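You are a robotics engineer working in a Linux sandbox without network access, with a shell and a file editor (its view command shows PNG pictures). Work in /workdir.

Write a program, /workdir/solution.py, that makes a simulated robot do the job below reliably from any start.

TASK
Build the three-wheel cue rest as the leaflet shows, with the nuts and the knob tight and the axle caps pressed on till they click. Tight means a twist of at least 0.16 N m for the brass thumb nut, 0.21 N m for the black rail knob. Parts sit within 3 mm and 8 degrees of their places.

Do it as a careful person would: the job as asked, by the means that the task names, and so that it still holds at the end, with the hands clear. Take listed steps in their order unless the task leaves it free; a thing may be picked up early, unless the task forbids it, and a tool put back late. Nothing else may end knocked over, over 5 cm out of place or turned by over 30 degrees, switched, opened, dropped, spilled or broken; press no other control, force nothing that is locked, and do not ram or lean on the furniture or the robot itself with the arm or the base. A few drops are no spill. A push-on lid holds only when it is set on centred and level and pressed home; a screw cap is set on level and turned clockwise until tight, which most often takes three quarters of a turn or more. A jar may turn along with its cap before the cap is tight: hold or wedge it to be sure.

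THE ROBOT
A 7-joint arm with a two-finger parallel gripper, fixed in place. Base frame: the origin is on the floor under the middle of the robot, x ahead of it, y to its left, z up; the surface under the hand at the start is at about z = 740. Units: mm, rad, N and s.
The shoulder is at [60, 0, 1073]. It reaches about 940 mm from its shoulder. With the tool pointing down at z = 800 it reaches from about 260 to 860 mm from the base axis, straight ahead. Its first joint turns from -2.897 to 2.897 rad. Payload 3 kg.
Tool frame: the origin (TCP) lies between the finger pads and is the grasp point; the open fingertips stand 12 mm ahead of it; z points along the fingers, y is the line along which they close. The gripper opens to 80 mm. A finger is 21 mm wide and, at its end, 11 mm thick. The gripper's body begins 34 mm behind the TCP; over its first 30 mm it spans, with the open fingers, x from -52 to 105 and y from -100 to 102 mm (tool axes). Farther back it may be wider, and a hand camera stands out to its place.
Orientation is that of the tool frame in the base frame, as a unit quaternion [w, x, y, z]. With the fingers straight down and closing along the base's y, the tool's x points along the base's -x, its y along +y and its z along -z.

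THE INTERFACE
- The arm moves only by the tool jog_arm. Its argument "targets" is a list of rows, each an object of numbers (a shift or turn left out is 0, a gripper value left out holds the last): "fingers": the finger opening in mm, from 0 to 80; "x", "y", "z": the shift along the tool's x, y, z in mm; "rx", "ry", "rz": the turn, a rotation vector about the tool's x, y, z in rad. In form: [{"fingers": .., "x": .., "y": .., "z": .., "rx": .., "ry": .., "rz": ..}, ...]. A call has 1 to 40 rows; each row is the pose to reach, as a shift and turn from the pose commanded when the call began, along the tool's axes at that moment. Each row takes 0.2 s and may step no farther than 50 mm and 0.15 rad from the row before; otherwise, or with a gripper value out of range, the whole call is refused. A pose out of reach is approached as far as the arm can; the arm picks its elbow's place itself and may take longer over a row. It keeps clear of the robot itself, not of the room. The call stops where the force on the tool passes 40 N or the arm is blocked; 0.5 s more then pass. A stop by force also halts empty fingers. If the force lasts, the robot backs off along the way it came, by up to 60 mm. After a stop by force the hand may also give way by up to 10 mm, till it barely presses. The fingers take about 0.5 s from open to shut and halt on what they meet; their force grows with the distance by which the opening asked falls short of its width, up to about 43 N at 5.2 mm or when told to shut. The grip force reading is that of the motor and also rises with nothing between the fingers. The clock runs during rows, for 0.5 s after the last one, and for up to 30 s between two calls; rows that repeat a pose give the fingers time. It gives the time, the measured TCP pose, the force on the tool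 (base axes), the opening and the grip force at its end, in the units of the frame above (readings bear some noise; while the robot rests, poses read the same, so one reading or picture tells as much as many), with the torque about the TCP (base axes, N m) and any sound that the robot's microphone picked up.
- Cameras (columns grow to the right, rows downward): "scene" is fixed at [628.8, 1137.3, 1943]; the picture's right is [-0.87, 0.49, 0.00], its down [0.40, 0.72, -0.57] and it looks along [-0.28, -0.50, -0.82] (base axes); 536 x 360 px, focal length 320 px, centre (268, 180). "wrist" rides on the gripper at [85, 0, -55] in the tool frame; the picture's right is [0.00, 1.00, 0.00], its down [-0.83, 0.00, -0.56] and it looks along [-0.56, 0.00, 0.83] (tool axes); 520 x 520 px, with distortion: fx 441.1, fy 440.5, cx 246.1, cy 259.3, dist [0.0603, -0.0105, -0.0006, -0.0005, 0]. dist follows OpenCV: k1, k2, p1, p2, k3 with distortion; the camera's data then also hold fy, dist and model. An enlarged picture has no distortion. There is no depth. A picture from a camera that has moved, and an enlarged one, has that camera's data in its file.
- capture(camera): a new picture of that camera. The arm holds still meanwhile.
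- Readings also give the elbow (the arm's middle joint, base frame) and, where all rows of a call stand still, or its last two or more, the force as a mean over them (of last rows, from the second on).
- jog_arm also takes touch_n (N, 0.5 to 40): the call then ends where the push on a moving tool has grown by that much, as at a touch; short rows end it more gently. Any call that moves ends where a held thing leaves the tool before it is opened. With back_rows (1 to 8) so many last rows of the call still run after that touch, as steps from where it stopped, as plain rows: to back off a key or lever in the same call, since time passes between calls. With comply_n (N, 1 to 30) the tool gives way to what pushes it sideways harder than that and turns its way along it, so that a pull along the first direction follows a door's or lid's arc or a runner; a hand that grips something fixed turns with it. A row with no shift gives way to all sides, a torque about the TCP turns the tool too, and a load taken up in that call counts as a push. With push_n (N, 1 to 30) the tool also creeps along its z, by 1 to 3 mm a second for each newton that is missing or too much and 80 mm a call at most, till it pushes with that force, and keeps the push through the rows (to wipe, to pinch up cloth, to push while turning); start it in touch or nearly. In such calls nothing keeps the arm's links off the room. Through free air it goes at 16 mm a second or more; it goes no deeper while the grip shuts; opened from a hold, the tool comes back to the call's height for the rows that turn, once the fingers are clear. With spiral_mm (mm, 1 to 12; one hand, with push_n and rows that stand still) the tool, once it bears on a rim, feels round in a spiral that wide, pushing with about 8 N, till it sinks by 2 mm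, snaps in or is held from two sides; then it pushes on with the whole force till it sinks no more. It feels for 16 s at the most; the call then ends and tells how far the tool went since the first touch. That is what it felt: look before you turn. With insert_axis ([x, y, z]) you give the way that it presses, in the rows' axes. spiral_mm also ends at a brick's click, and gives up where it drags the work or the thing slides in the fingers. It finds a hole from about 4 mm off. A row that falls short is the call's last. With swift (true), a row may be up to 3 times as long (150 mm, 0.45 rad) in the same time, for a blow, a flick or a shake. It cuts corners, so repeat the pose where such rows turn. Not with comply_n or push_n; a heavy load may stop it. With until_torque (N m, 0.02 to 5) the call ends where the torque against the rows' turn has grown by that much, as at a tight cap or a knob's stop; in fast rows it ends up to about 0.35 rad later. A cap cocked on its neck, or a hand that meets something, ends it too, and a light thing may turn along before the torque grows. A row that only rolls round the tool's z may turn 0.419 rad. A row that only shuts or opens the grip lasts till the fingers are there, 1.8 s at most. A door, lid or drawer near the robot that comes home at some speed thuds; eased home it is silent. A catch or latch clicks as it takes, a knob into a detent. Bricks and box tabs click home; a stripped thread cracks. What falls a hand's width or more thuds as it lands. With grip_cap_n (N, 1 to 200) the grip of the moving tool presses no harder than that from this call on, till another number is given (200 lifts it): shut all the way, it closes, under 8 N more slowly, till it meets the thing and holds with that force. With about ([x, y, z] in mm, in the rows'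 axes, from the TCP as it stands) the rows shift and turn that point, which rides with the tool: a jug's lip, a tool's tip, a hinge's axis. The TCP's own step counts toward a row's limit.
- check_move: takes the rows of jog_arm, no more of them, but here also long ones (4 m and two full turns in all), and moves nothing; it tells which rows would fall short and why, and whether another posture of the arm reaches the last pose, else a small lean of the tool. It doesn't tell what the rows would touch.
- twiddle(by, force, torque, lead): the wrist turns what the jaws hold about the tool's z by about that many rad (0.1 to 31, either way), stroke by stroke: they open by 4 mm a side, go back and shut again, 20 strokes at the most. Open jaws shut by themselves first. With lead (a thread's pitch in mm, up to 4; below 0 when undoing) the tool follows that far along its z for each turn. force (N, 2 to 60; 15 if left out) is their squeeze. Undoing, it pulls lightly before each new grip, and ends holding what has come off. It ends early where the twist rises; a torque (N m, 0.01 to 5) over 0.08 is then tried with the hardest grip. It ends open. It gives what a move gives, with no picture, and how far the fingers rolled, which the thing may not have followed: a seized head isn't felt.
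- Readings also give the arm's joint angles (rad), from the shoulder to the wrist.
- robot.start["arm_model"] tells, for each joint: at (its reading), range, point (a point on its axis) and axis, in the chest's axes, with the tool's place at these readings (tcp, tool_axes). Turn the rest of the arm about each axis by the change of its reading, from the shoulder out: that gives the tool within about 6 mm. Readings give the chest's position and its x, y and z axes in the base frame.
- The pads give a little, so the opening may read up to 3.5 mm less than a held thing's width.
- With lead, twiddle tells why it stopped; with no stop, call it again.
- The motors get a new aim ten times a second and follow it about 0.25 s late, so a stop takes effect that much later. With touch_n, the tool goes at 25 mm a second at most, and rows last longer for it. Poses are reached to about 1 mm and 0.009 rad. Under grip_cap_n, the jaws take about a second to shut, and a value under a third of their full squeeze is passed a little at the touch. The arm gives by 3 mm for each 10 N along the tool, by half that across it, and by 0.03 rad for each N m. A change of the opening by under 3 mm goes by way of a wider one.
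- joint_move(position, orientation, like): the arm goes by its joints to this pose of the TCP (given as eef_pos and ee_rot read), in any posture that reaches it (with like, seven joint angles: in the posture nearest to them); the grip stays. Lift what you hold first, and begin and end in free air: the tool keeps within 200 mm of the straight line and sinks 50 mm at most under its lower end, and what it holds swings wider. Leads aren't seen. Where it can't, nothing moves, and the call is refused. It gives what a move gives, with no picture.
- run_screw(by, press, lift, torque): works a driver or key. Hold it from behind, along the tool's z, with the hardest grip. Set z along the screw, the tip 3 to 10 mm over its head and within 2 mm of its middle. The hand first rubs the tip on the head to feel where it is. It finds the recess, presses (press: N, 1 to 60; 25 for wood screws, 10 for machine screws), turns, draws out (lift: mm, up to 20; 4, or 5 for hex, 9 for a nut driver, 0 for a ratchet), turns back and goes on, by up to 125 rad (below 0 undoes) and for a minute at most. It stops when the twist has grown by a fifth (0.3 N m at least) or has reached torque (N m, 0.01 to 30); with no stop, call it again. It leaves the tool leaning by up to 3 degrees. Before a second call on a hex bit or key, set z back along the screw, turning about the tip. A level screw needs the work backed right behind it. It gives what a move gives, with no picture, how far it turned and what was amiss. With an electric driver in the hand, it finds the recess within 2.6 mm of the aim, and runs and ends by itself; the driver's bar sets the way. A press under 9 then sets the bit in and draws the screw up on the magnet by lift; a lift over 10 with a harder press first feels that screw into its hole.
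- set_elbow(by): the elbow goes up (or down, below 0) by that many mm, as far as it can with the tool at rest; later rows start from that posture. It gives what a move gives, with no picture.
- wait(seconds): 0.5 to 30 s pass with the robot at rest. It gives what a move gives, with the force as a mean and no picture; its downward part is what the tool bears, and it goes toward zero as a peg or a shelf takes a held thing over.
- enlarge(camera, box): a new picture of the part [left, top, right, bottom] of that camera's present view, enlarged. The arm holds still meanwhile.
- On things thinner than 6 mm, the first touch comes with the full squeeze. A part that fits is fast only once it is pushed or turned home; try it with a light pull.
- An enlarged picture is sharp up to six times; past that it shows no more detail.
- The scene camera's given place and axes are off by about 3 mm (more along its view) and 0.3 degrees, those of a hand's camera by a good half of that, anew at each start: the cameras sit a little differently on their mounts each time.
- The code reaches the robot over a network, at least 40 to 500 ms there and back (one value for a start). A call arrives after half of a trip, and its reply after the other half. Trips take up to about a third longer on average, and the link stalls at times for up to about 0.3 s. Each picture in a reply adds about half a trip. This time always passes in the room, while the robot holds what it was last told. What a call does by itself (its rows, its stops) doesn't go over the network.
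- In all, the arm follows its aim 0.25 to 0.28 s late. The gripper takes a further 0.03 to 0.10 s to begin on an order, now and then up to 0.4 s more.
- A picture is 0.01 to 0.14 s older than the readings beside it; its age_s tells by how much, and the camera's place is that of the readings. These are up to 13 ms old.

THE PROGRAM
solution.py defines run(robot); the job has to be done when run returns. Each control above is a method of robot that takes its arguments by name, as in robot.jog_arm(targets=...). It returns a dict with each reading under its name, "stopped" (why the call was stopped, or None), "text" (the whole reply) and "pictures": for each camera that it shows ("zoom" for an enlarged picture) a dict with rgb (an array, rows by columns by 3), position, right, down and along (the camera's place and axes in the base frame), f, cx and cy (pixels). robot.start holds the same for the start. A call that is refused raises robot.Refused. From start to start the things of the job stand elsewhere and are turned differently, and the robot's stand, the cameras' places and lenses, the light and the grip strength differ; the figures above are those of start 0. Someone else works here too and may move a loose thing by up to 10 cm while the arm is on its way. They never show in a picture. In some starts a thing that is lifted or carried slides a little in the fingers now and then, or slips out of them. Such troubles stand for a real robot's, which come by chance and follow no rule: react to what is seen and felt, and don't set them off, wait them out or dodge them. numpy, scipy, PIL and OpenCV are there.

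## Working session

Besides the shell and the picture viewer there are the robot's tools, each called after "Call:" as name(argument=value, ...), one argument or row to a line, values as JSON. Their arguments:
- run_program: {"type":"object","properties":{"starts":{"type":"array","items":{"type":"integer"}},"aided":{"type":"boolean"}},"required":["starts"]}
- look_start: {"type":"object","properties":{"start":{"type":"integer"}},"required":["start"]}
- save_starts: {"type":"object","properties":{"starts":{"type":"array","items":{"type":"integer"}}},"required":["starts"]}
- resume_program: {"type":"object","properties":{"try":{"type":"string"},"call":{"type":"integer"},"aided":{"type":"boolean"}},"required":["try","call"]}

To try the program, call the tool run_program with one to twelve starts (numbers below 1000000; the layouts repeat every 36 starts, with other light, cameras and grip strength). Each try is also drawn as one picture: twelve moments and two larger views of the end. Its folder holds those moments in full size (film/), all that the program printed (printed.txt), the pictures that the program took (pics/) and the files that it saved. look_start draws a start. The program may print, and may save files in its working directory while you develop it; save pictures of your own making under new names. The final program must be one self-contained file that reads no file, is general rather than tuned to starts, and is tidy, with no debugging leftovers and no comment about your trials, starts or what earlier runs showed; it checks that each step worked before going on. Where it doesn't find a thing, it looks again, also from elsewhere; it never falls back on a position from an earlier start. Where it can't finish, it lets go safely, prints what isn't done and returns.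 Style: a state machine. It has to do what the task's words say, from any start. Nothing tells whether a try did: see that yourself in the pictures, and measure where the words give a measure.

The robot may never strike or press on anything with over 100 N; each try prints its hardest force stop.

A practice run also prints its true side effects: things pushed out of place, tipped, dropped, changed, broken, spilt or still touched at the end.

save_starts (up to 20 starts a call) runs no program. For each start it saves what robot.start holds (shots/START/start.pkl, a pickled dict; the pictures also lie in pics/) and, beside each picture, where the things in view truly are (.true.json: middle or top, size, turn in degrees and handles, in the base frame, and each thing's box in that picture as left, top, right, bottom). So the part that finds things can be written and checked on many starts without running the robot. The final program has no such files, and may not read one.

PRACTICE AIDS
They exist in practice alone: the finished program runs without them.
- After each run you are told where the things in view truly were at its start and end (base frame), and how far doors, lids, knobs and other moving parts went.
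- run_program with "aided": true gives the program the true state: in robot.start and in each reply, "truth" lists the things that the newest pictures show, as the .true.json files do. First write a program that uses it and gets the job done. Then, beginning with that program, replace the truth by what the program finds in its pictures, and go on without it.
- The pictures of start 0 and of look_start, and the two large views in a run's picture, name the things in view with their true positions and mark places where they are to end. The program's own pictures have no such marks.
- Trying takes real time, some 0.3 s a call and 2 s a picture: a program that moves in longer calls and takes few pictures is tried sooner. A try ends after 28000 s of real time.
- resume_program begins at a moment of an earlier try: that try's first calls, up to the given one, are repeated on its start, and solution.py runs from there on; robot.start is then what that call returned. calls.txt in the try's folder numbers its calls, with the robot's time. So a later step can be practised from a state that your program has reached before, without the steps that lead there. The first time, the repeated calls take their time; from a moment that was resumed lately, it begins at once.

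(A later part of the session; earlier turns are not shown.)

```bash
cd /workdir && cat src/30_view.py src/35_search.py src/50_arm.py
```

```text
# ---------------------------------------------------------------- pictures and edge fitting

class Mount:
    """The hand camera's place on the tool: as the robot gives it, and the error in that."""

    def __init__(self, given):
        self.given, self.error, self.scale = given, np.eye(4), 1.0

    @property
    def true(self):
        return self.given @ self.error


def camera_pose(picture):
    axes = np.array([picture["right"], picture["down"], picture["along"]], float).T
    return pose(Rotation.from_matrix(axes).as_matrix(), picture["position"])


class View:
    """A picture without distortion, with its camera and its edges."""

    def __init__(self, picture, mount, opening):
        self.rgb, self.mount, self.opening = np.asarray(picture["rgb"]), mount, opening
        self.given = camera_pose(picture)
        self.focal, self.centre = picture["f"], np.array([picture["cx"], picture["cy"]], float)
        self.size = np.array(self.rgb.shape[1::-1])
        smooth = cv2.GaussianBlur(np.log(self.rgb.astype(np.float32) + 20), (0, 0), 1.1)
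        gx, gy = (cv2.Sobel(smooth, cv2.CV_32F, *d, scale=1 / 8) for d in ((1, 0), (0, 1)))
        self.tensor = np.dstack([(a * b).mean(2) for a, b in ((gx, gx), (gx, gy), (gy, gy))])
        self.faint = 0.008 + 2 * float(np.sqrt(np.median(self.tensor[..., 0] + self.tensor[..., 2])))

    @property
    def camera(self):
        return self.given @ self.mount.error

    @property
    def tool(self):
        return self.given @ inverse(self.mount.given)

    @property
    def f(self):
        return self.focal * self.mount.scale

    def project(self, points):
        q = apply(inverse(self.camera), points)
        return q[..., :2] / np.maximum(q[..., 2:], 1.0) * self.f + self.centre

    def rays(self, pixels):
        q = (np.asarray(pixels, float) - self.centre) / self.f
        return unit(np.concatenate([q, np.ones_like(q[..., :1])], -1)) @ self.camera[:3, :3].T

    def on_plane(self, pixels, z):
        eye, d = self.camera[:3, 3], self.rays(pixels)
        return eye + d * ((z - eye[2]) / np.minimum(d[..., 2:], -1e-3))

    def homography(self, origin):
        """Takes (column, line) of the level grid of 1 mm that starts at origin to pixels."""
        K = np.array([[self.f, 0, self.centre[0]], [0, self.f, self.centre[1]], [0, 0, 1]])
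        return K @ (inverse(self.camera) @ origin)[:3, [1, 0, 3]]

    def from_grid(self, image, origin):
        return cv2.warpPerspective(image, self.homography(origin), tuple(self.size))

    def to_grid(self, image, origin, size):
        return cv2.warpPerspective(image, self.homography(origin), (int(size[1]), int(size[0])),
                                   flags=cv2.INTER_LINEAR | cv2.WARP_INVERSE_MAP)

    def shows(self, pixels, border=2):
        return ((pixels > border) & (pixels < self.size - 1 - border)).all(-1)

    def clarity(self, J, nx, ny, strict=3.0):
        """How clear (0 to 1) an edge with this normal is where the gradients' products are J."""
        across = J[..., 0] * nx * nx + 2 * J[..., 1] * nx * ny + J[..., 2] * ny * ny
        e = np.sqrt(np.maximum(across - strict * (J[..., 0] + J[..., 2] - across), 0))
        return e / (e + self.faint)


class Outline:
    """The visible edge points of a shape at a pose, as one view shows them."""

    def __init__(self, view, shape, T, hidden=None):
        self.view = view
        in_camera = inverse(view.camera) @ T
        rows = shape.edges(inverse(in_camera)[:3, 3])
        q = apply(in_camera, rows[:, :3])
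        along = rows[:, 3:6] @ in_camera[:3, :3].T
        flat = q[:, :2] / q[:, 2:]
        run = along[:, :2] - flat * along[:, 2:]
        pixels = flat * view.f + view.centre
        keep = view.shows(pixels) & (np.linalg.norm(run, axis=1) > 0.25)
        if hidden:
            keep &= ~hidden(view, apply(T, rows[:, :3]))
        self.local, self.slack, self.q, self.pixels = rows[keep, :3], rows[keep, 6], q[keep], pixels[keep]
        self.length = np.minimum(np.linalg.norm(run[keep], axis=1), 1)
        self.normals = unit(run[keep, ::-1] * [-1, 1])
        self.outward = (self.normals * flat[keep]).sum(1)
        self.planes = np.c_[self.normals, -self.outward]
        self.pixel = self.q[:, 2] / view.f
        planes = self.planes @ in_camera[:3, :3]
        self.jacobian = np.c_[planes, np.cross(self.local, planes)]

    def strengths(self, steps):
        """How clear an edge there is so many pixels off each point, along its normal."""
        pixels = self.pixels[:, None] + self.normals[:, None] * steps[..., None]
        J = cv2.remap(self.view.tensor, pixels.astype(np.float32), None, cv2.INTER_LINEAR)
        return self.view.clarity(J, self.normals[:, :1], self.normals[:, 1:])

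    def match(self, reach):
        """For each point: how far off (mm) the likeliest edge lies, its trust and the spread."""
        spread = np.sqrt(reach ** 2 + self.slack ** 2 + (0.6 * self.pixel) ** 2)
        if not len(spread):
            return spread, spread, spread
        half = int(2.5 * (spread / self.pixel).max()) + 2
        steps = np.arange(-half, half + 1.0)
        e = self.strengths(steps)
        before, here, after = e[:, :-2], e[:, 1:-1], e[:, 2:]
        off = (steps[1:-1] + 0.5 * (after - before) / np.maximum(2 * here - before - after, 1e-6))
        off *= self.pixel[:, None]
        trust = ((here > before) & (here >= after)) * here ** 2 * np.exp(-0.5 * (off / spread[:, None]) ** 2)
        best = np.arange(len(e)), trust.argmax(1)
        return np.where(trust[best] > 0, off[best], 0.0), trust[best], spread


def blank(view, things):
    """Wipes the edges of these things, each a shape and its pose, out of the view."""
    keep = np.ones(view.tensor.shape[:2], np.uint8)
    for shape, T in things:
        o = Outline(view, shape, T)
        runs, widths = o.normals[:, ::-1] * [-2, 2] / o.pixel[:, None], (1 + 2 * o.slack) / o.pixel + 2
        for pixel, run, width in zip(o.pixels, runs, widths):
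            cv2.line(keep, *np.round([pixel - run, pixel + run]).astype(int), 0, int(width))
    view.tensor *= keep[..., None]
    return view


def normal_equations(jacobian, off, trust, spread):
    weight = trust / spread ** 2
    return jacobian.T @ (jacobian * weight[:, None]), jacobian.T @ (weight * off)


def fit(shape, T, views, reaches, hidden=None, prior=None):
    """Draws the shape's pose onto the edges in the views. A prior is a function of the pose
    that gives further equations (jacobian, misses), each scaled to a spread of one."""
    for reach in reaches:
        A, b = np.diag([1, 1, 1, 100, 100, 100]) / (2 * reach + 0.5) ** 2, np.zeros(6)
        for view in views:
            outline = Outline(view, shape, T, hidden)
            dA, db = normal_equations(outline.jacobian, *outline.match(reach))
            A, b = A + dA / 4, b + db / 4
        if prior:
            jacobian, misses = prior(T)
            A, b = A + jacobian.T @ jacobian, b + jacobian.T @ misses
        T = nudged(T, np.linalg.solve(A, b))
    return T


def agreement(shape, T, views, hidden=None, reach=0.15):
    """The share of the shape's edges that each view bears out."""
    shares = []
    for view in views:
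        outline = Outline(view, shape, T, hidden)
        shares.append((outline.match(reach)[1] * outline.length).sum() / (outline.length.sum() + 8))
    return np.array(shares)


def calibrate(mount, shape, T, views, reaches, prior):
    """Fits the shape's pose together with the error of the camera's mount and lens."""
    stiffness = 1 / np.array([2, 2, 3.5, 0.004, 0.004, 0.004, 0.002]) ** 2
    for reach in reaches:
        jacobian, misses = prior(T)
        A = block_diag(jacobian.T @ jacobian, np.diag(stiffness))
        b = np.r_[jacobian.T @ misses,
                  -stiffness * np.r_[mount.error[:3, 3], turn_vector(mount.error[:3, :3]), mount.scale - 1]]
        for view in views:
            o = Outline(view, shape, T)
            jacobian = np.c_[o.jacobian, -o.planes, -np.cross(o.q, o.planes), o.outward * o.q[:, 2]]
            dA, db = normal_equations(jacobian, *o.match(reach))
            A, b = A + dA / 4, b + db / 4
        step = np.linalg.solve(A, b)
        T, mount.error = nudged(T, step[:6]), nudged(mount.error, step[6:12])
        mount.scale += step[12]
    return T


def anchor(T0, axes, spreads):
    """A prior that holds a pose near T0: the spreads are for shifts along and turns about the axes."""
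    def equations(T):
        jacobian = np.kron(np.eye(2), axes.T @ T[:3, :3])
        misses = np.r_[axes.T @ (T0[:3, 3] - T[:3, 3]), axes.T @ turn_vector(T0[:3, :3] @ T[:3, :3].T)]
        return jacobian / np.array(spreads)[:, None], misses / spreads
    return equations


def level(T0):
    """A prior for a thing that lies flat at a known height."""
    return anchor(T0, np.eye(3), [FREE, FREE, 0.02, 0.0005, 0.0005, FREE])


def narrowing(reach, last=0.12):
    """Reaches for a fit that starts this far off."""
    return np.geomspace(reach, last, 3 + int(2.2 * np.log(reach / last)))


class EdgeField:
    """A view's edges by direction, in cells of about `grain` mm, for scoring an outline at many places."""
    WAYS = 8

    def __init__(self, view, places, grain):
        self.view, self.middle = view, places.mean(0)
        self.cell = max(1.0, grain * view.f / apply(inverse(view.camera), self.middle)[2])
        shifts = np.round((view.project(places) - view.project(self.middle)) / self.cell).astype(int)
        reach = np.abs(shifts).max()
        self.shifts, layers = shifts + reach, []
        for angle in np.arange(self.WAYS) * np.pi / self.WAYS:
            layer = view.clarity(view.tensor, np.cos(angle), np.sin(angle), 1.5).astype(np.float32) ** 2
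            layer = cv2.dilate(layer, np.ones((int(self.cell / 2) * 2 + 1,) * 2, np.uint8))
            layer = cv2.resize(layer, None, fx=1 / self.cell, fy=1 / self.cell, interpolation=cv2.INTER_AREA)
            layers.append(np.pad(layer - 0.3, reach + 1))
        self.windows = sliding_window_view(np.array(layers), (2 * reach + 1,) * 2, axis=(1, 2))

    def scores(self, shape, R, hidden):
        outline = Outline(self.view, shape, pose(R, self.middle), hidden)
        way = np.round(np.arctan2(*outline.normals.T[::-1]) / np.pi * self.WAYS).astype(int) % self.WAYS
        column, line = ((outline.pixels + 0.5) / self.cell + 1).astype(int).T
        total = np.tensordot(outline.length.astype(np.float32), self.windows[way, line, column], 1)
        return total[self.shifts[:, 1], self.shifts[:, 0]]


def merit(shape, T, views, hidden=None):
    """How much edge the views bear out, less a charge for the edges that they don't."""
    outlines = [Outline(view, shape, T, hidden) for view in views]
    return sum(((o.match(0.15)[1] - 0.22) * o.length).sum() for o in outlines)


def likeliest(shape, expected, others, views, hidden):
    """The expected pose, unless the views speak for another, the more clearly the farther off that is."""
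    def worth(T):
        shift, turned = np.split(difference(expected, T), 2)
        return 0.9 * merit(shape, T, views, hidden) - 1.5 * np.linalg.norm(shift) - 15 * np.linalg.norm(turned)

    best = max(others, key=worth)
    return best if worth(best) > merit(shape, expected, views, hidden) else expected


def refit(shape, T, about, views, hidden):
    """The pose of a flat-lying thing that may have slid by some millimetres and turned a little about a point."""
    shifts, (x, y, _) = np.linspace(-4.2, 4.2, 15), apply(inverse(T), about)
    dx, dy, yaw = grid(shifts, shifts, np.linspace(-0.072, 0.072, 13)).T
    steps = np.c_[dx + yaw * y, dy - yaw * x, np.zeros((len(yaw), 3)), yaw]
    outlines = [Outline(view, shape, T, hidden) for view in views]
    scores = sum((o.strengths(o.jacobian @ steps.T / o.pixel[:, None]) ** 2).sum(0) for o in outlines if len(o.pixels))
    stayed = fit(shape, T, views, narrowing(1.5, 0.15), hidden, level(T))
    slid = fit(shape, nudged(T, steps[np.argmax(scores)]), views, narrowing(0.8, 0.15), hidden, level(T))
    return likeliest(shape, stayed, [slid], views, hidden)


def search(shape, views, turns, places, hidden, prior=None, grain=0.7, floor=-FREE):
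    """The pose that suits the views best, sought from these orientations and places, above the floor."""
    fields = [EdgeField(view, places, grain) for view in views]
    seeds = []
    for R in turns:
        scores = sum(field.scores(shape, R, hidden) for field in fields)
        scores[places[:, 2] + (shape.surface @ R[2]).min() < floor] = -FREE
        seeds.append((scores.max(), pose(R, places[scores.argmax()])))
    seeds.sort(key=lambda seed: -seed[0])
    fits = [fit(shape, T, views, narrowing(1.3 * grain, 0.2), hidden, prior) for _, T in seeds[:10]]
    return fit(shape, max(fits, key=lambda T: merit(shape, T, views, hidden)), views, narrowing(0.3), hidden, prior)


def orientations(kind, yaw):
    """Every way that a part may lie; a long one points along yaw, one way or the other."""
    if kind.long:
        rolls = (0, 0.35, -0.35, 0.7, -0.7, 1.57) + (() if kind.two_sided else (-1.57, 1.95, -1.95, 3.14))
        return [Rotation.from_euler("ZYX", [yaw + end + off, pitch, roll]).as_matrix()
                for end in ((0,) if kind.two_sided else (0, np.pi))
                for off in (0, 0.12, -0.12) for pitch in (0, 0.2, -0.2) for roll in rolls]
    return [turn(heading(a) * tilt) for tilt in np.linspace(0, np.pi, 13)[:7 if kind.two_sided else 13]
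            for a in np.linspace(0, 2 * np.pi, max(1, round(22 * np.sin(tilt))), endpoint=False)]


def rested(kind, T, views, hidden):
    """The pose lying flat on its support, if the views allow that, else the pose as it is."""
    flat = pose(turn_between(T[:3, 2], UP * np.sign(T[2, 2])) @ T[:3, :3], T[:3, 3])
    gaps = np.array([TABLE, BOARD, POSTS, PLATE]) - kind.bottom(flat)
    gap = gaps[np.abs(gaps).argmin()]
    if abs(T[2, 2]) < np.cos(0.25) or abs(gap) > 2.5:
        return T
    flat = shifted(flat, UP * gap)
    flat = fit(kind.shape, flat, views, narrowing(0.8), hidden, level(flat))
    return flat if merit(kind.shape, flat, views, hidden) > 0.9 * merit(kind.shape, T, views, hidden) else T


def locate(kind, views, near, hidden):
    """The pose of a loose part that was spotted at `near`."""
    span = np.arange(-11, 12.0)
    places = grid(span + near[0, 3], span + near[1, 3], np.arange(TABLE + 1, near[2, 3] + 25))
    T = search(kind.shape, views, orientations(kind, bearing(near[:3, 0])), places, hidden,
               grain=1.0 if kind.long else 0.7, floor=TABLE - 2.5)
    return kind.upright(rested(kind, T, views, hidden))


def guess(kind, view, middle, span):
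    """The likeliest pose of a part within the span of a place, from one view from above."""
    yaws, ticks = np.arange(0, np.pi, 0.35) if kind.long else [0.0], np.arange(-span, span)
    return search(kind.shape, [view], [R for yaw in yaws for R in orientations(kind, yaw)],
                  middle + grid(ticks, ticks, [0]), behind_fingers, grain=1.5 if kind.long else 1.0)


def in_hand(kind, view, held, hidden):
    """A part's pose in the tool's frame: near `held`, unless the view shows that it has slid."""
    T, axes = view.tool @ held, view.tool[:3, :3]
    stayed = fit(kind.shape, T, [view], narrowing(0.6), hidden, anchor(T, axes, [0.4, 0.2, 0.4, 0.01, 0.05, 0.01]))
    turns = [turn(axes[:, 1] * pitch) @ turn(axes[:, 0] * roll) @ T[:3, :3] for pitch in np.linspace(-0.6, 0.6, 13)
             for roll in (np.linspace(-0.36, 0.36, 7) if kind.long else [0])]
    sliding = anchor(T, axes, [1.0, 0.3, 2.0, FREE if kind.long else 0.02, FREE, 0.02])
    slid = [search(kind.shape, [view], turns, T[:3, 3] + np.outer(np.arange(-8, 9, 0.3), way), hidden, sliding)
            for way in (axes[:, 0], axes[:, 2])]
    slid.append(fit(kind.shape, T, [view], narrowing(1.5), hidden, sliding))
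    return inverse(view.tool) @ likeliest(kind.shape, stayed, slid, [view], hidden)


def on_peg(kind, views, seat, hidden):
    """The pose of a part on the peg of this seat: down on the seat, or hanging higher."""
    play = 2.5 if kind is ARM else 0.6
    seated = fit(kind.shape, refit(kind.shape, seat, seat[:3, 3], views, hidden), views, narrowing(0.4), hidden,
                 anchor(seat, seat[:3, :3], [play, 0.6, 0.2, 0.01, 0.01, 0.05]))
    places = apply(seat, grid(np.linspace(-play, play, 5), (-0.6, 0, 0.6), np.arange(0, kind.rise + 1.5, 0.5)))
    hanging = search(kind.shape, views, [seat[:3, :3]], places, hidden,
                     anchor(seat, seat[:3, :3], [play, 0.6, FREE, 0.04, 0.04, 0.05]))
    return likeliest(kind.shape, seated, [hanging], views, hidden)

# ---------------------------------------------------------------- the arm

SHOULDER = np.array([60.0, 0.0, 1073.0])
FINGERS_DOWN = np.diag([-1.0, 1.0, -1.0])
EASY_YAW = 0.78                 # the middle of the wrist's range, from the arm's own bearing
ROW_KEYS = ("x", "y", "z", "rx", "ry", "rz")


def tool_axes(yaw, pitch=0.0):
    """Fingers down, the camera looking along yaw; a pitch above 0 steepens its view."""
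    return turn(UP * yaw) @ FINGERS_DOWN @ turn(Y * pitch)


def posture(T):
    """The tool's yaw from the arm's bearing, and its lean as a rotation vector."""
    lean = turn_between(-UP, T[:3, 2])
    yaw = bearing(-(lean.T @ T[:3, 0])) - bearing(T[:3, 3] - SHOULDER)
    return wrap(yaw, EASY_YAW - np.pi), turn_vector(lean)


def wrist_turn(T):
    return abs(posture(T)[0] - EASY_YAW)


def within_reach(T):
    """Whether the wrist, which sits behind the tool and beside its axis, can take its place."""
    wrist = T[:3, 3] - 207 * T[:3, 2] - SHOULDER
    along = wrist @ T[:3, 2]
    across = np.linalg.norm(wrist - along * T[:3, 2])
    return np.hypot(along, across - 88) < 704 and np.hypot(*wrist[:2]) > 230 and wrist_turn(T) < 3.0


def between(A, B, step):
    """Poses from A to B, turning the way round that the wrist allows."""
    (yaw_a, lean_a), (yaw_b, lean_b) = posture(A), posture(B)
    yaw_a += bearing(A[:3, 3] - SHOULDER)
    yaw_b += bearing(B[:3, 3] - SHOULDER)
    count = int(max(distance(A, B) / step, (abs(yaw_b - yaw_a) + np.linalg.norm(lean_b - lean_a)) / 0.14)) + 1
    return [pose(turn(lean_a + (lean_b - lean_a) * s) @ tool_axes(yaw_a + (yaw_b - yaw_a) * s),
                 A[:3, 3] + (B[:3, 3] - A[:3, 3]) * s) for s in np.arange(1, count + 1) / count]


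def through(start, goals, step):
    poses = [start]
    for goal in goals:
        if np.abs(poses[-1] - goal).max() > 1e-6:
            poses += between(poses[-1], goal, step)
    return poses[1:] or [start]


def rows_from(origin, poses):
    """The poses as rows, whose turns grow on past half a turn."""
    rows, last = [], np.zeros(3)
    for T in poses:
        shift, near = np.split(difference(origin, T), 2)
        last = min(near, near - 2 * np.pi * unit(near), key=lambda vector: np.linalg.norm(vector - last))
        rows.append(dict(zip(ROW_KEYS, map(float, [*shift, *last]))))
    return rows


class Arm:
    """Moves the tool to poses in the base frame and keeps the latest readings."""

    def __init__(self, robot):
        self.robot, self.offset, self.sounds = robot, np.zeros(3), []
        self.note(robot.start)
        self.aim = self.pose

    def note(self, reply):
        w, x, y, z = reply["ee_rot"]
        self.pose = pose(Rotation.from_quat([x, y, z, w]).as_matrix(), reply["eef_pos"] + self.offset)
        self.opening, self.joints = reply["grip_width"], reply["joint angles"]
        self.stop = reply["stopped"] or ("out of reach" if "out of reach" in reply["text"] else "")
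        self.sounds += [word for line in reply["text"].splitlines() if line.startswith("heard")
                        for word in re.findall("snap|click|pop", line)]

    def send(self, rows, **options):
        """One call with rows of its own; false if it stopped early."""
        self.note(self.robot.jog_arm(targets=rows, **options))
        self.aim = self.pose
        return not self.stop

    def follow(self, poses, **options):
        """Goes through the poses; false if the arm stopped before the last."""
        while poses:
            rows = rows_from(self.aim, poses[:40])
            far = [np.linalg.norm([r["rx"], r["ry"], r["rz"]]) > 2.8 for r in rows]
            count = far.index(True) if any(far) else len(rows)
            goal, poses = poses[count - 1], poses[count:]
            if not self.send(rows[:count], **options):
                return False
            self.aim = goal
        if distance(self.aim, self.pose) > 5:
            self.wait(1.0)
        miss = difference(self.aim, self.pose)
        self.aim = nudged(self.aim, miss * (1.0 if np.linalg.norm(miss[:3]) > 2 else 0.3))
        return True

    def move(self, *goals, step=45.0, rest=1, **options):
        poses = through(self.aim, goals, step)
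        return self.follow(poses + poses[-1:] * rest, **options)

    def settle(self, goal, within):
        """Takes up what the tool still lacks of a goal that it has all but reached."""
        for _ in range(3):
            miss = difference(self.pose, goal)
            if np.linalg.norm(miss[:3]) < within and np.linalg.norm(miss[3:]) < 0.015:
                break
            if not self.move(nudged(self.aim, miss), rest=2, touch_n=6):
                return False
        return True

    def can_move(self, *goals):
        poses = through(self.aim, goals, 150.0)
        poses = poses[::-1][::len(poses) // 20 + 1][::-1]
        return "would fall short" not in self.robot.check_move(targets=rows_from(self.aim, poses))

    def untwist(self):
        """Brings the elbow back over the line from the shoulder to the tool, if it has strayed far from there."""
        way = bearing(self.pose[:3, 3] - SHOULDER)
        if max(abs(self.joints[0] - way), abs(self.joints[2])) > 1.5:
            home = pose(tool_axes(way + EASY_YAW), SHOULDER + 470 * heading(way) - 130 * UP)
            self.move(shifted(self.aim, UP * max(0.0, (home - self.aim)[2, 3])), home, rest=2)
            turned = np.roll(Rotation.from_matrix(home[:3, :3]).as_quat(), 1)
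            with suppress(self.robot.Refused):
                self.note(self.robot.joint_move(position=home[:3, 3].tolist(), orientation=turned.tolist(),
                                                like=[way, 0, 0, 2.3, 0, 0.85, -0.78]))
            self.aim = self.pose

    def roll(self, angle, step=0.41, lead=0.0, **options):
        """Turns about the tool's own axis, advancing by `lead` a turn; false if it stopped early."""
        count = int(abs(angle) / step) + 1
        angles = np.linspace(0, angle, count + 1)[1:]
        return self.send([{"rz": float(a), "z": float(a * lead / (2 * np.pi))} for a in angles], **options)

    def twist(self, angle, torque):
        """Turns slowly, by this angle at most; true if the torque was reached."""
        self.roll(angle, step=0.05, until_torque=torque)
        return "torque" in self.stop

    def wait(self, seconds=0.5):
        self.note(self.robot.wait(seconds=seconds))

    def fingers(self, *openings):
        self.note(self.robot.jog_arm(targets=[{"fingers": float(np.clip(mm, 0, 80))} for mm in openings]))

    def grip(self, width):
        """Shuts on a thing of this width, meeting it gently."""
        self.fingers(width - 1, 0)
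```

```bash
cd /workdir && cat src/55_eyes.py src/60_finding.py src/65_bench.py
```

```text
# ---------------------------------------------------------------- the hand camera

FINGER_TIP, FINGER_HALF, FINGER_THICK = 12.0, 10.5, 14.5


def behind_fingers(view, points):
    """Which of the points the fingers hide in the view."""
    eye = view.mount.true[:3, 3]
    way = apply(inverse(view.tool), points) - eye
    way[np.abs(way) < 1e-9] = 1e-9
    result = np.zeros(len(way), bool)
    for side in (-1, 1):
        a = (np.array([-FINGER_HALF - 0.5, side * (view.opening / 2 + 0.7), -60]) - eye) / way
        b = (np.array([FINGER_HALF + 0.5, side * (view.opening / 2 + 26), FINGER_TIP + 0.5]) - eye) / way
        result |= np.minimum(a, b).max(1) < np.minimum(np.maximum(a, b).min(1), 1)
    return result


def behind(things):
    """A test for the points that the fingers or these things, each a shape and its pose, hide in a view."""
    def hidden(view, points):
        result = behind_fingers(view, points)
        for shape, T in things:
            q = apply(inverse(T), points)
            way = unit(apply(inverse(T), view.camera[:3, 3]) - q)
            nearest = -(q * way).sum(1)
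            near = ~result & (np.linalg.norm(q + way * nearest[:, None], axis=1) < shape.radius)
            steps = np.maximum(nearest[near] + np.arange(-shape.radius, shape.radius, 1.5)[:, None], 0.6)
            result[near] = shape.inside(q[near] + way[near] * steps[..., None], 0.1).any(0)
        return result
    return hidden


class Eyes:
    """Aims the hand camera and takes its pictures."""

    def __init__(self, robot, arm):
        self.robot, self.arm = robot, arm
        picture = robot.start["pictures"]["wrist"]
        self.mount = Mount(inverse(arm.pose) @ camera_pose(picture))
        self.f, self.centre = picture["f"], np.array([picture["cx"], picture["cy"]])
        self.size = np.array(np.shape(picture["rgb"])[1::-1])
        self.pairs = []

    def station(self, target, away, yaw, pitch=0.0):
        """The tool pose that shows the target in the picture's middle, a little above the fingers."""
        R, camera = tool_axes(yaw, pitch), self.mount.true
        return pose(R, target - R @ (camera[:3, 3] + turn(Y * 0.07) @ camera[:3, 2] * away))

    def whole(self):
        return self.enlarge([0, 0, *self.size])

    def quarters(self):
        return [self.enlarge([*(corner * self.size), *((corner + 0.56) * self.size)])
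                for corner in grid((0, 0.44), (0, 0.44))]

    def close_up(self, target, radius):
        q = apply(inverse(self.arm.pose @ self.mount.true), target)
        half = np.clip(radius * self.f * np.linalg.norm(q) / q[2] ** 2, 35, self.size.min() / 2)
        middle = np.clip(self.centre + self.f * q[:2] / q[2], half, self.size - half)
        return self.enlarge([*(middle - half), *(middle + half)])

    def enlarge(self, box):
        reply = self.robot.enlarge(camera="wrist", box=[int(round(v)) for v in box])
        view = View(reply["pictures"]["zoom"], self.mount, self.arm.opening)
        self.pairs.append((shifted(self.arm.pose, -self.arm.offset), view.given))
        return view

    def refine_mount(self):
        """Averages the camera's given place over the pictures so far. What the tool's readings
        are off from the camera's in the room is added to them from now on."""
        A = np.vstack([np.c_[tool[:3, :3], np.eye(3)] for tool, _ in self.pairs] + [np.eye(3, 6, 3)])
        b = np.concatenate([camera[:3, 3] - tool[:3, 3] for tool, camera in self.pairs] + [np.zeros(3)])
        place, self.arm.offset = np.split(np.linalg.lstsq(A, b, rcond=None)[0], 2)
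        turns = Rotation.from_matrix([tool[:3, :3].T @ camera[:3, :3] for tool, camera in self.pairs])
        self.mount.given = pose(turns.mean().as_matrix(), place)


# ---------------------------------------------------------------- finding things by their colour

TABLE_TINT = np.array([-0.2, -0.31, -0.37])    # log colours, from those of the board
LABEL_TINT = np.array([0.18, 0.26, 0.36])
SPOT_HEIGHT = 752.0


def log_colours(view):
    return cv2.GaussianBlur(np.log(view.rgb.astype(np.float32) + 8), (0, 0), 0.8)


def in_the_open(view, covers=()):
    """The pixels that look down past the fingers and past these convex sets of points."""
    pixels = grid(np.arange(0, view.size[1], 4), np.arange(0, view.size[0], 4))[:, ::-1] + 1.5
    clear = ~behind_fingers(view, view.on_plane(pixels, TABLE)) & (view.rays(pixels)[:, 2] < -0.62)
    clear = cv2.resize(clear.reshape(-(-view.size[1] // 4), -1).astype(np.uint8), tuple(view.size))
    for points in covers:
        points = points[apply(inverse(view.camera), points)[:, 2] > 20]
        if len(points):
            cv2.fillConvexPoly(clear, cv2.convexHull(view.project(points).astype(np.int32)), 0)
    return cv2.erode(clear, np.ones((7, 7), np.uint8)).astype(np.float32)


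def offsets(size):
    return np.mgrid[-size:size + 1, -size:size + 1]


def ring(inner, outer, size):
    radius = np.hypot(*offsets(size))
    return (radius >= inner) & (radius <= outer)


def oblong(length, width, yaw, size):
    along, across = np.tensordot(turn(UP * -yaw)[:2, :2], offsets(size), 1)
    return (np.abs(along) <= length / 2) & (np.abs(across) <= width / 2)


def mean_over(image, mask):
    return cv2.filter2D(image, -1, mask.astype(np.float32) / mask.sum(), borderType=cv2.BORDER_CONSTANT)


def peak(image):
    return np.unravel_index(image.argmax(), image.shape)


def grey_ring(view):
    """The middle of what looks like the frame's plate, a grey ring on wood, or None."""
    origin = pose(None, view.on_plane(view.centre, PLATE) - [450, 450, 0])
    colours, known = (view.to_grid(image, origin, (900, 900)) for image in (log_colours(view), in_the_open(view)))
    warmth = np.clip(colours[..., 0] - colours[..., 2], -0.1, 0.6)
    warmth = (warmth - warmth[known > 0.99].mean()) * (known > 0.99)
    hole, plate, rim = (mean_over(warmth, ring(*radii, 120)) for radii in ((0, 20), (32, 94), (106, 118)))
    response = np.minimum(hole, rim) - plate
    return apply(origin, [*peak(response), 0]) if response.max() > 0.12 else None


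def frame_near(view, middle):
    """The frame's pose from a view that shows all of it, or None."""
    plate, T = Shape(FRAME.bodies[0]), pose(None, middle)
    roughly_level = anchor(T, np.eye(3), [FREE, FREE, 3, 0.005, 0.005, FREE])
    T = fit(plate, T, [view], narrowing(8, 0.5), prior=roughly_level)
    turned = [T @ pose(turn(UP * yaw)) for yaw in np.arange(0, 2 * np.pi, 0.04)]
    T = max(turned, key=lambda T: agreement(FRAME, T, [view], reach=1.2)[0])
    T = fit(FRAME, T, [view], narrowing(2, 0.3), prior=roughly_level)
    if agreement(plate, T, [view], reach=0.5)[0] > 0.3:
        return pose(turn(UP * bearing(T[:3, 0])), [*T[:2, 3], PLATE])
    return None


def on_board_grid(low, high):
    """The cells of the bench's grid between two corners, given on the board."""
    low, high = (np.round(corner - Relief.CORNER[:2]).astype(int) for corner in (low, high))
    return np.s_[low[0]:high[0], low[1]:high[1]]


def tints(view, board, covers):
    """How blue, orange, brass, grey and black each pixel is, and which pixels show the table."""
    origin = board @ pose(None, Relief.CORNER)
    ground = np.zeros((*Relief.SIZE, 3), np.float32)
    ground[on_board_grid([TABLE_FRONT + 2, -600], [330, 600]) + (0,)] = 1
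    ground[on_board_grid(-BOARD_SIZE / 2, BOARD_SIZE / 2) + (1,)] = 1
    ground[on_board_grid(*LABEL) + (2,)] = 1
    known = view.from_grid(ground[..., 0], shifted(origin, UP * (TABLE - BOARD))) * in_the_open(view, covers)
    _, on_board, on_label = np.moveaxis(view.from_grid(ground, origin), 2, 0)
    colours = log_colours(view) - on_label[..., None] * LABEL_TINT
    if (known * on_board).mean() > 0.06:
        colours -= np.median(colours[known * on_board > 0.5], axis=0)
    elif known.any():
        colours -= np.median((colours - (1 - on_board[..., None]) * TABLE_TINT)[known > 0], axis=0)
    red, yellow, light = colours[..., 0] - colours[..., 1], colours[..., 1] - colours[..., 2], colours.mean(2)
    blue, orange = ramp(-red - yellow, 0.7, 0.95), ramp(red, 0.2, 0.33) * ramp(light, -1.3, -0.9)
    brass = ramp(yellow - 2.3 * red, 0.045, 0.11) * ramp(yellow, -0.1, -0.04)
    cool = 0.04 * ramp(-light, 0.5, 0.9) - yellow
    grey = ramp(1.5 * cool - red, 0.1, 0.24) * ramp(cool, 0.04, 0.11) * (1 - blue)
    return np.dstack([blue, orange, brass, grey, grey * ramp(-light, 0.3, 0.6)]).astype(np.float32), known


# What each kind looks like from above: its tint, its length and width, the least response, and if it's black.
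Look = namedtuple("Look", "tint length width least dark", defaults=[None])
BLUE, ORANGE, BRASS, GREY, BLACK = range(5)
LOOKS = {ARM: Look(BLUE, 80, 20, 0.35), WHEEL: Look(ORANGE, 26, 26, 0.18), BAR: Look(GREY, 100, 22, 0.52),
         KNOB: Look(GREY, 34, 34, 0.52, True), NUT: Look(BRASS, 26, 26, 0.22), SPACER: Look(GREY, 15, 15, 0.35, False),
         WASHER: Look(GREY, 20, 20, 0.35, False), CAP: Look(BLACK, 15, 15, 0.35, True)}


def shade(view, shape, T):
    """How much lighter (in log units) a part is than what lies around it."""
    light = log_colours(view).mean(2)
    part, around = (light[tuple(np.clip(view.project(points), 0, view.size - 1).astype(int).T[::-1])]
                    for points in (apply(T, 0.85 * shape.surface), round_edge(shape.radius + 8, T[:3, 3], 1.0)[:, :3]))
    return np.median(part) - np.percentile(around, 70)


def likeness(kind, T, views, hidden):
    """How well the views bear out a part of this kind at T, by its edges and its shade."""
    shares = agreement(kind.shape, T, views, hidden)
    dark = np.mean([shade(view, kind.shape, T) for view in views]) < -0.35
    return (shares.mean() + shares.min()) / 2 - 0.3 * (LOOKS[kind].dark == (not dark))


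class Chart:
    """The tints of a stretch of the table, seen from above on a grid of 1 mm."""

    def __init__(self, views, board, covers, low, high):
        self.origin = board @ pose(None, [*low, SPOT_HEIGHT - BOARD])
        size = np.subtract(high, low).astype(int)
        total, weight = np.zeros((*size, 5), np.float32), np.zeros(size, np.float32)
        for view in views:
            layers, known = tints(view, board, covers)
            total += view.to_grid(layers * known[..., None], self.origin, size)
            weight += view.to_grid(known, self.origin, size)
        self.known = weight > 0.5
        self.layers = total * (self.known / np.maximum(weight, 0.5))[..., None]

    def patch(self, kind, yaw, more):
        look = LOOKS[kind]
        size = look.length // 2 + 14
        if kind.long:
            return oblong(look.length + 2 * more, look.width + 2 * more, yaw, size)
        return ring(0, look.width / 2 + more, size)

    def response(self, layer, kind, yaw):
        inner, surround = self.patch(kind, yaw, -1), self.patch(kind, yaw, 10) & ~self.patch(kind, yaw, 5)
        kernel = (inner / inner.sum() - surround / surround.sum()).astype(np.float32)
        return cv2.filter2D(layer, -1, kernel, borderType=cv2.BORDER_CONSTANT)

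    def around(self, cell, mask):
        """The cells that the mask covers when it is centred on this one."""
        i, j = np.nonzero(mask) + (np.array(cell) - len(mask) // 2)[:, None]
        within = (i >= 0) & (j >= 0) & (i < self.known.shape[0]) & (j < self.known.shape[1])
        return i[within], j[within]

    def small_kind(self, cell):
        """Tells the small grey parts apart by their shade and size."""
        grey, black = self.layers[self.around(cell, ring(0, 13, 13))].sum(0)[[GREY, BLACK]]
        return CAP if black > 0.5 * grey else WASHER if grey > 245 else SPACER

    def spots(self):
        """What seems to lie here, as (kind, pose, response, whether all of it is in view)."""
        found, layers = [], self.layers.copy()
        for kind in (ARM, WHEEL, BAR, KNOB, NUT, SPACER):
            look, yaws = LOOKS[kind], np.arange(0, np.pi, np.pi / 18) if kind.long else [0.0]
            while layers[..., look.tint].sum() > 0.1 * look.length * look.width:
                response, yaw = max(((self.response(layers[..., look.tint], kind, yaw), yaw) for yaw in yaws),
                                    key=lambda r: r[0].max())
                if response.max() < look.least:
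                    break
                cell = peak(response)
                found.append((self.small_kind(cell) if kind is SPACER else kind,
                              self.origin @ pose(turn(UP * yaw), [*cell, 0]), float(response.max()),
                              self.shows(cell, self.patch(kind, yaw, 2))))
                layers[self.around(cell, self.patch(kind, yaw, 11 if kind is ARM else 6))] = 0
        return found

    def shows(self, cell, mask):
        return self.known[self.around(cell, mask)].sum() > 0.93 * mask.sum()

    def is_bare(self, place):
        """Whether the chart shows the table all round this place, with nothing on it."""
        cell, near = np.round(apply(inverse(self.origin), place)[:2]).astype(int), ring(0, 11, 11)
        return self.shows(cell, near) and self.layers[self.around(cell, near)][:, :BLACK].sum() < 35

    def leaflet(self):
        """The pose of the leaflet, from the grey strip along its foot, or None."""
        layer = np.where(self.known, self.layers[..., GREY] - 0.5, 0).astype(np.float32)
        best = []
        for yaw in np.arange(-0.2, 0.2, 0.01):
            along, across = np.tensordot(turn(UP * -yaw)[:2, :2], offsets(240)[:, 170:-170], 1)
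            inner = (np.abs(along - 7) < 7) & (np.abs(across) < LEAFLET_WIDTH / 2)
            surround = (np.abs(along) < 14) & (np.abs(across) < LEAFLET_WIDTH / 2 + 25) & ~inner
            response = cv2.filter2D(layer, -1, (inner - surround * 1.0).astype(np.float32) / inner.sum(),
                                    borderType=cv2.BORDER_CONSTANT)
            best.append((response.max(), yaw, peak(response)))
        response, yaw, cell = max(best)
        return self.origin @ pose(turn(UP * yaw), [*cell, TABLE - SPOT_HEIGHT]) if response > 0.5 else None


# ---------------------------------------------------------------- the bench and the room on it

@cache
def finger_points(inner, opening):
    """The space that the fingers sweep as they go from the opening to the inner width."""
    levels = []
    for z, more in ((FINGER_TIP, 0), (8, 0), (3, 0), (-3, 0), (-9, 1), (-18, 7), (-27, 12), (-34, 12)):
        outer = opening / 2 + FINGER_THICK + more
        ys = np.linspace(inner / 2, outer, 2 + int((outer - inner / 2) / 3))
        levels.append(grid(np.linspace(-FINGER_HALF, FINGER_HALF, 8), np.r_[-ys, ys], [z]))
    return np.vstack(levels)


def hand_points():
    """The palm, the box on its back, the camera on its stalk and the flange."""
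    across = np.linspace(-103, 103, 27)
    camera = [(x, y, z) for x, z in ((50, -78), (64, -70), (76, -61), (88, -56), (99, -50), (105, -61), (112, -73))
              for y in np.linspace(-14, 14, 5)]
    return np.vstack([grid(np.linspace(-20, 20, 6), across, [-34]), grid((-26, 26), across[::2], (-60, -110)),
                      grid(np.linspace(-54, -28, 5), np.linspace(-17, 17, 5), (-46, -87)), camera,
                      *[round_edge(50, UP * z, 20)[:, :3] for z in (-110, -170, -230, -290)]])


HAND = hand_points()
WRIST = np.vstack([round_edge(r, (88, 0, z), 25)[:, :3] for r, z in ((65, -145), (85, -207))])


def body_at(T):
    """The points of the hand and of the wrist, which sits on the robot's side of it."""
    sideways = unit(np.cross(T[:3, 2], (SHOULDER - T[:3, 3]) * [1, 1, 0]))
    wrist = pose(np.c_[np.cross(sideways, T[:3, 2]), sideways, T[:3, 2]], T[:3, 3])
    return np.vstack([apply(T, HAND), apply(wrist, WRIST)])


class Relief:
    """The heights of what stands on the table, on a grid of 1 mm along the board's axes."""
    CORNER, SIZE = np.array([-330.0, -700.0, 0.0]), np.array([900, 1400])

    def __init__(self, board, height):
        self.board, self.height, self.grown = board, height, {}
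        self.to_grid = inverse(board @ pose(None, self.CORNER))

    def cells(self, points):
        ij = np.clip(apply(self.to_grid, points)[..., :2].round().astype(int), 0, self.SIZE - 1)
        return ij[..., 0], ij[..., 1]

    def plus(self, *things):
        height, points = self.height.copy(), np.vstack(things)
        np.maximum.at(height, self.cells(points), points[:, 2].astype(np.float32))
        return Relief(self.board, cv2.morphologyEx(height, cv2.MORPH_CLOSE, np.ones((3, 3), np.uint8)))

    def widened(self, margin):
        if margin not in self.grown:
            self.grown[margin] = cv2.dilate(self.height, ring(0, margin + 0.5, margin).astype(np.uint8))
        return self.grown[margin]

    def room(self, points, margin):
        """How far the lowest of the points is above what lies within the margin."""
        return float((points[:, 2] - self.widened(margin)[self.cells(points)]).min())


class Part:
    """A loose part: where it lies and what it has looked like. It has views once it is measured."""

    def __init__(self, kind, T, weight=1.0, guessed=False):
        self.pose, self.votes, self.guessed = T, Counter({kind: weight}), guessed
        self.views, self.tried, self.failures, self.known = [], [], 0, False

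    @property
    def kind(self):
        return self.votes.most_common(1)[0][0]

    def points(self):
        """Its surface or, before it is measured, a lid over all the room that it may take."""
        if self.views:
            return apply(self.pose, self.kind.shape.surface)
        look = LOOKS[self.kind]
        length, width = look.length / 2 + 3, look.width / 2 + 3
        lid = grid(np.arange(-length, length, 1.5), np.arange(-width, width, 1.5), [0])
        if not self.kind.long:
            lid = lid[np.linalg.norm(lid, axis=1) < width]
        return apply(self.pose, lid) + UP * (36 if self.kind is ARM else look.width - 2)

    def takes_up(self, place, margin=None):
        margin = margin or (20 if self.kind is ARM else 6)
        return np.linalg.norm((self.points() - place)[:, :2], axis=1).min() < margin

    def confirm(self, kind, T, weight):
        """Counts one more sighting."""
        if distance(self.pose, T) < 25 and not self.views:
            if kind is self.kind:
                share = weight / (weight + min(self.votes[kind], 1.5))
                self.pose = shifted(T, (self.pose[:3, 3] - T[:3, 3]) * (1 - share))
            self.votes[kind] += weight
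            if kind.long and kind is self.kind:
                self.pose[:3, :3] = T[:3, :3]


class Bench:
    """What is known of the board, the frame, the leaflet and the parts."""
    TRAVEL = 808.0      # nothing but the leaflet stands higher
    LOW, HIGH = np.array([-200, -580]), np.array([310, 580])

    def __init__(self, frame, steps):
        self.frame, self.steps, self.loose, self.charted = frame, steps, [], False
        self.lay_out(frame @ inverse(FRAME_ON_BOARD), None)

    def lay_out(self, board, leaflet):
        """Sets up what stays in place; without a leaflet, all the room that it may take is kept free."""
        self.board, half = board, LEAFLET_WIDTH / 2 + (8 if leaflet is not None else 110)
        if leaflet is None:
            leaflet = board @ pose(None, (165, 0, TABLE - BOARD))
        slope = grid(np.arange(-3, 220, 0.7), np.arange(-half, half, 0.7), [0])
        slope[:, 2] = np.minimum((slope[:, 0] + 3) * LEAFLET_HEIGHT / LEAFLET_DEPTH, LEAFLET_HEIGHT + 5)
        slope = apply(leaflet, slope)
        self.leaflet = np.vstack([slope[::53], slope[::53] * [1, 1, 0] + UP * TABLE])
        height = np.full(Relief.SIZE, TABLE, np.float32)
        height[on_board_grid(-BOARD_SIZE / 2, BOARD_SIZE / 2 + 1)] = BOARD
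        self.ground = Relief(board, height).plus(slope, apply(board, FITTINGS.surface))
        self.skyline = Relief(board, np.maximum(self.ground.height, self.TRAVEL))

    def seat(self, step):
        return self.frame @ (step.base.fitted @ step.seat if step.base else step.seat)

    def fitted(self, but=None):
        """The parts on the frame, each as its shape and pose."""
        return [(s.kind.shape, self.frame @ s.fitted) for s in self.steps if s.fitted is not None and s is not but]

    def built(self):
        return [(FRAME, self.frame)] + self.fitted()

    def relief(self, but=None):
        return self.ground.plus(*[apply(T, shape.surface) for shape, T in self.built()],
                                *[part.points() for part in self.loose if part is not but])

    def covers(self):
        """Convex sets of points around all that hides the table."""
        return ([self.leaflet] + [apply(self.frame, body.surface()[::3]) for body in FRAME.bodies[:6]]
                + [apply(T, shape.surface[::3]) for shape, T in self.fitted()])

    def notice(self, views, around=None):
        """Brings the loose parts up to date with the views: all over the table, or around one place."""
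        low, high, weight = self.LOW, self.HIGH, 1.0
        if around is not None:
            middle = apply(inverse(self.board), around)[:2].round()
            low, high, weight = middle - 140, middle + 140, 2.0
        chart = Chart(views, self.board, self.covers(), low, high)
        self.loose = [part for part in self.loose if not chart.is_bare(part.pose[:3, 3])]
        known = list(self.loose)
        for kind, T, response, whole in chart.spots():
            owners = [part for part in known if part.takes_up(T[:3, 3])]
            if owners and whole:
                min(owners, key=lambda part: distance(part.pose, T)).confirm(kind, T, weight * response)
            elif not owners and (whole or around is None):
                self.loose.append(Part(kind, T, weight * response))

    def measured(self, part, kind, T, views):
        """Takes a part's kind and pose as certain. Drops the guesses, and the spots that were only bits of it."""
        part.votes, part.pose, part.views, part.known, part.guessed = Counter({kind: 20.0}), T, views, True, False
        self.loose = [other for other in self.loose if other is part or other.views
                      or not (other.guessed or part.takes_up(other.pose[:3, 3], 3))]
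```

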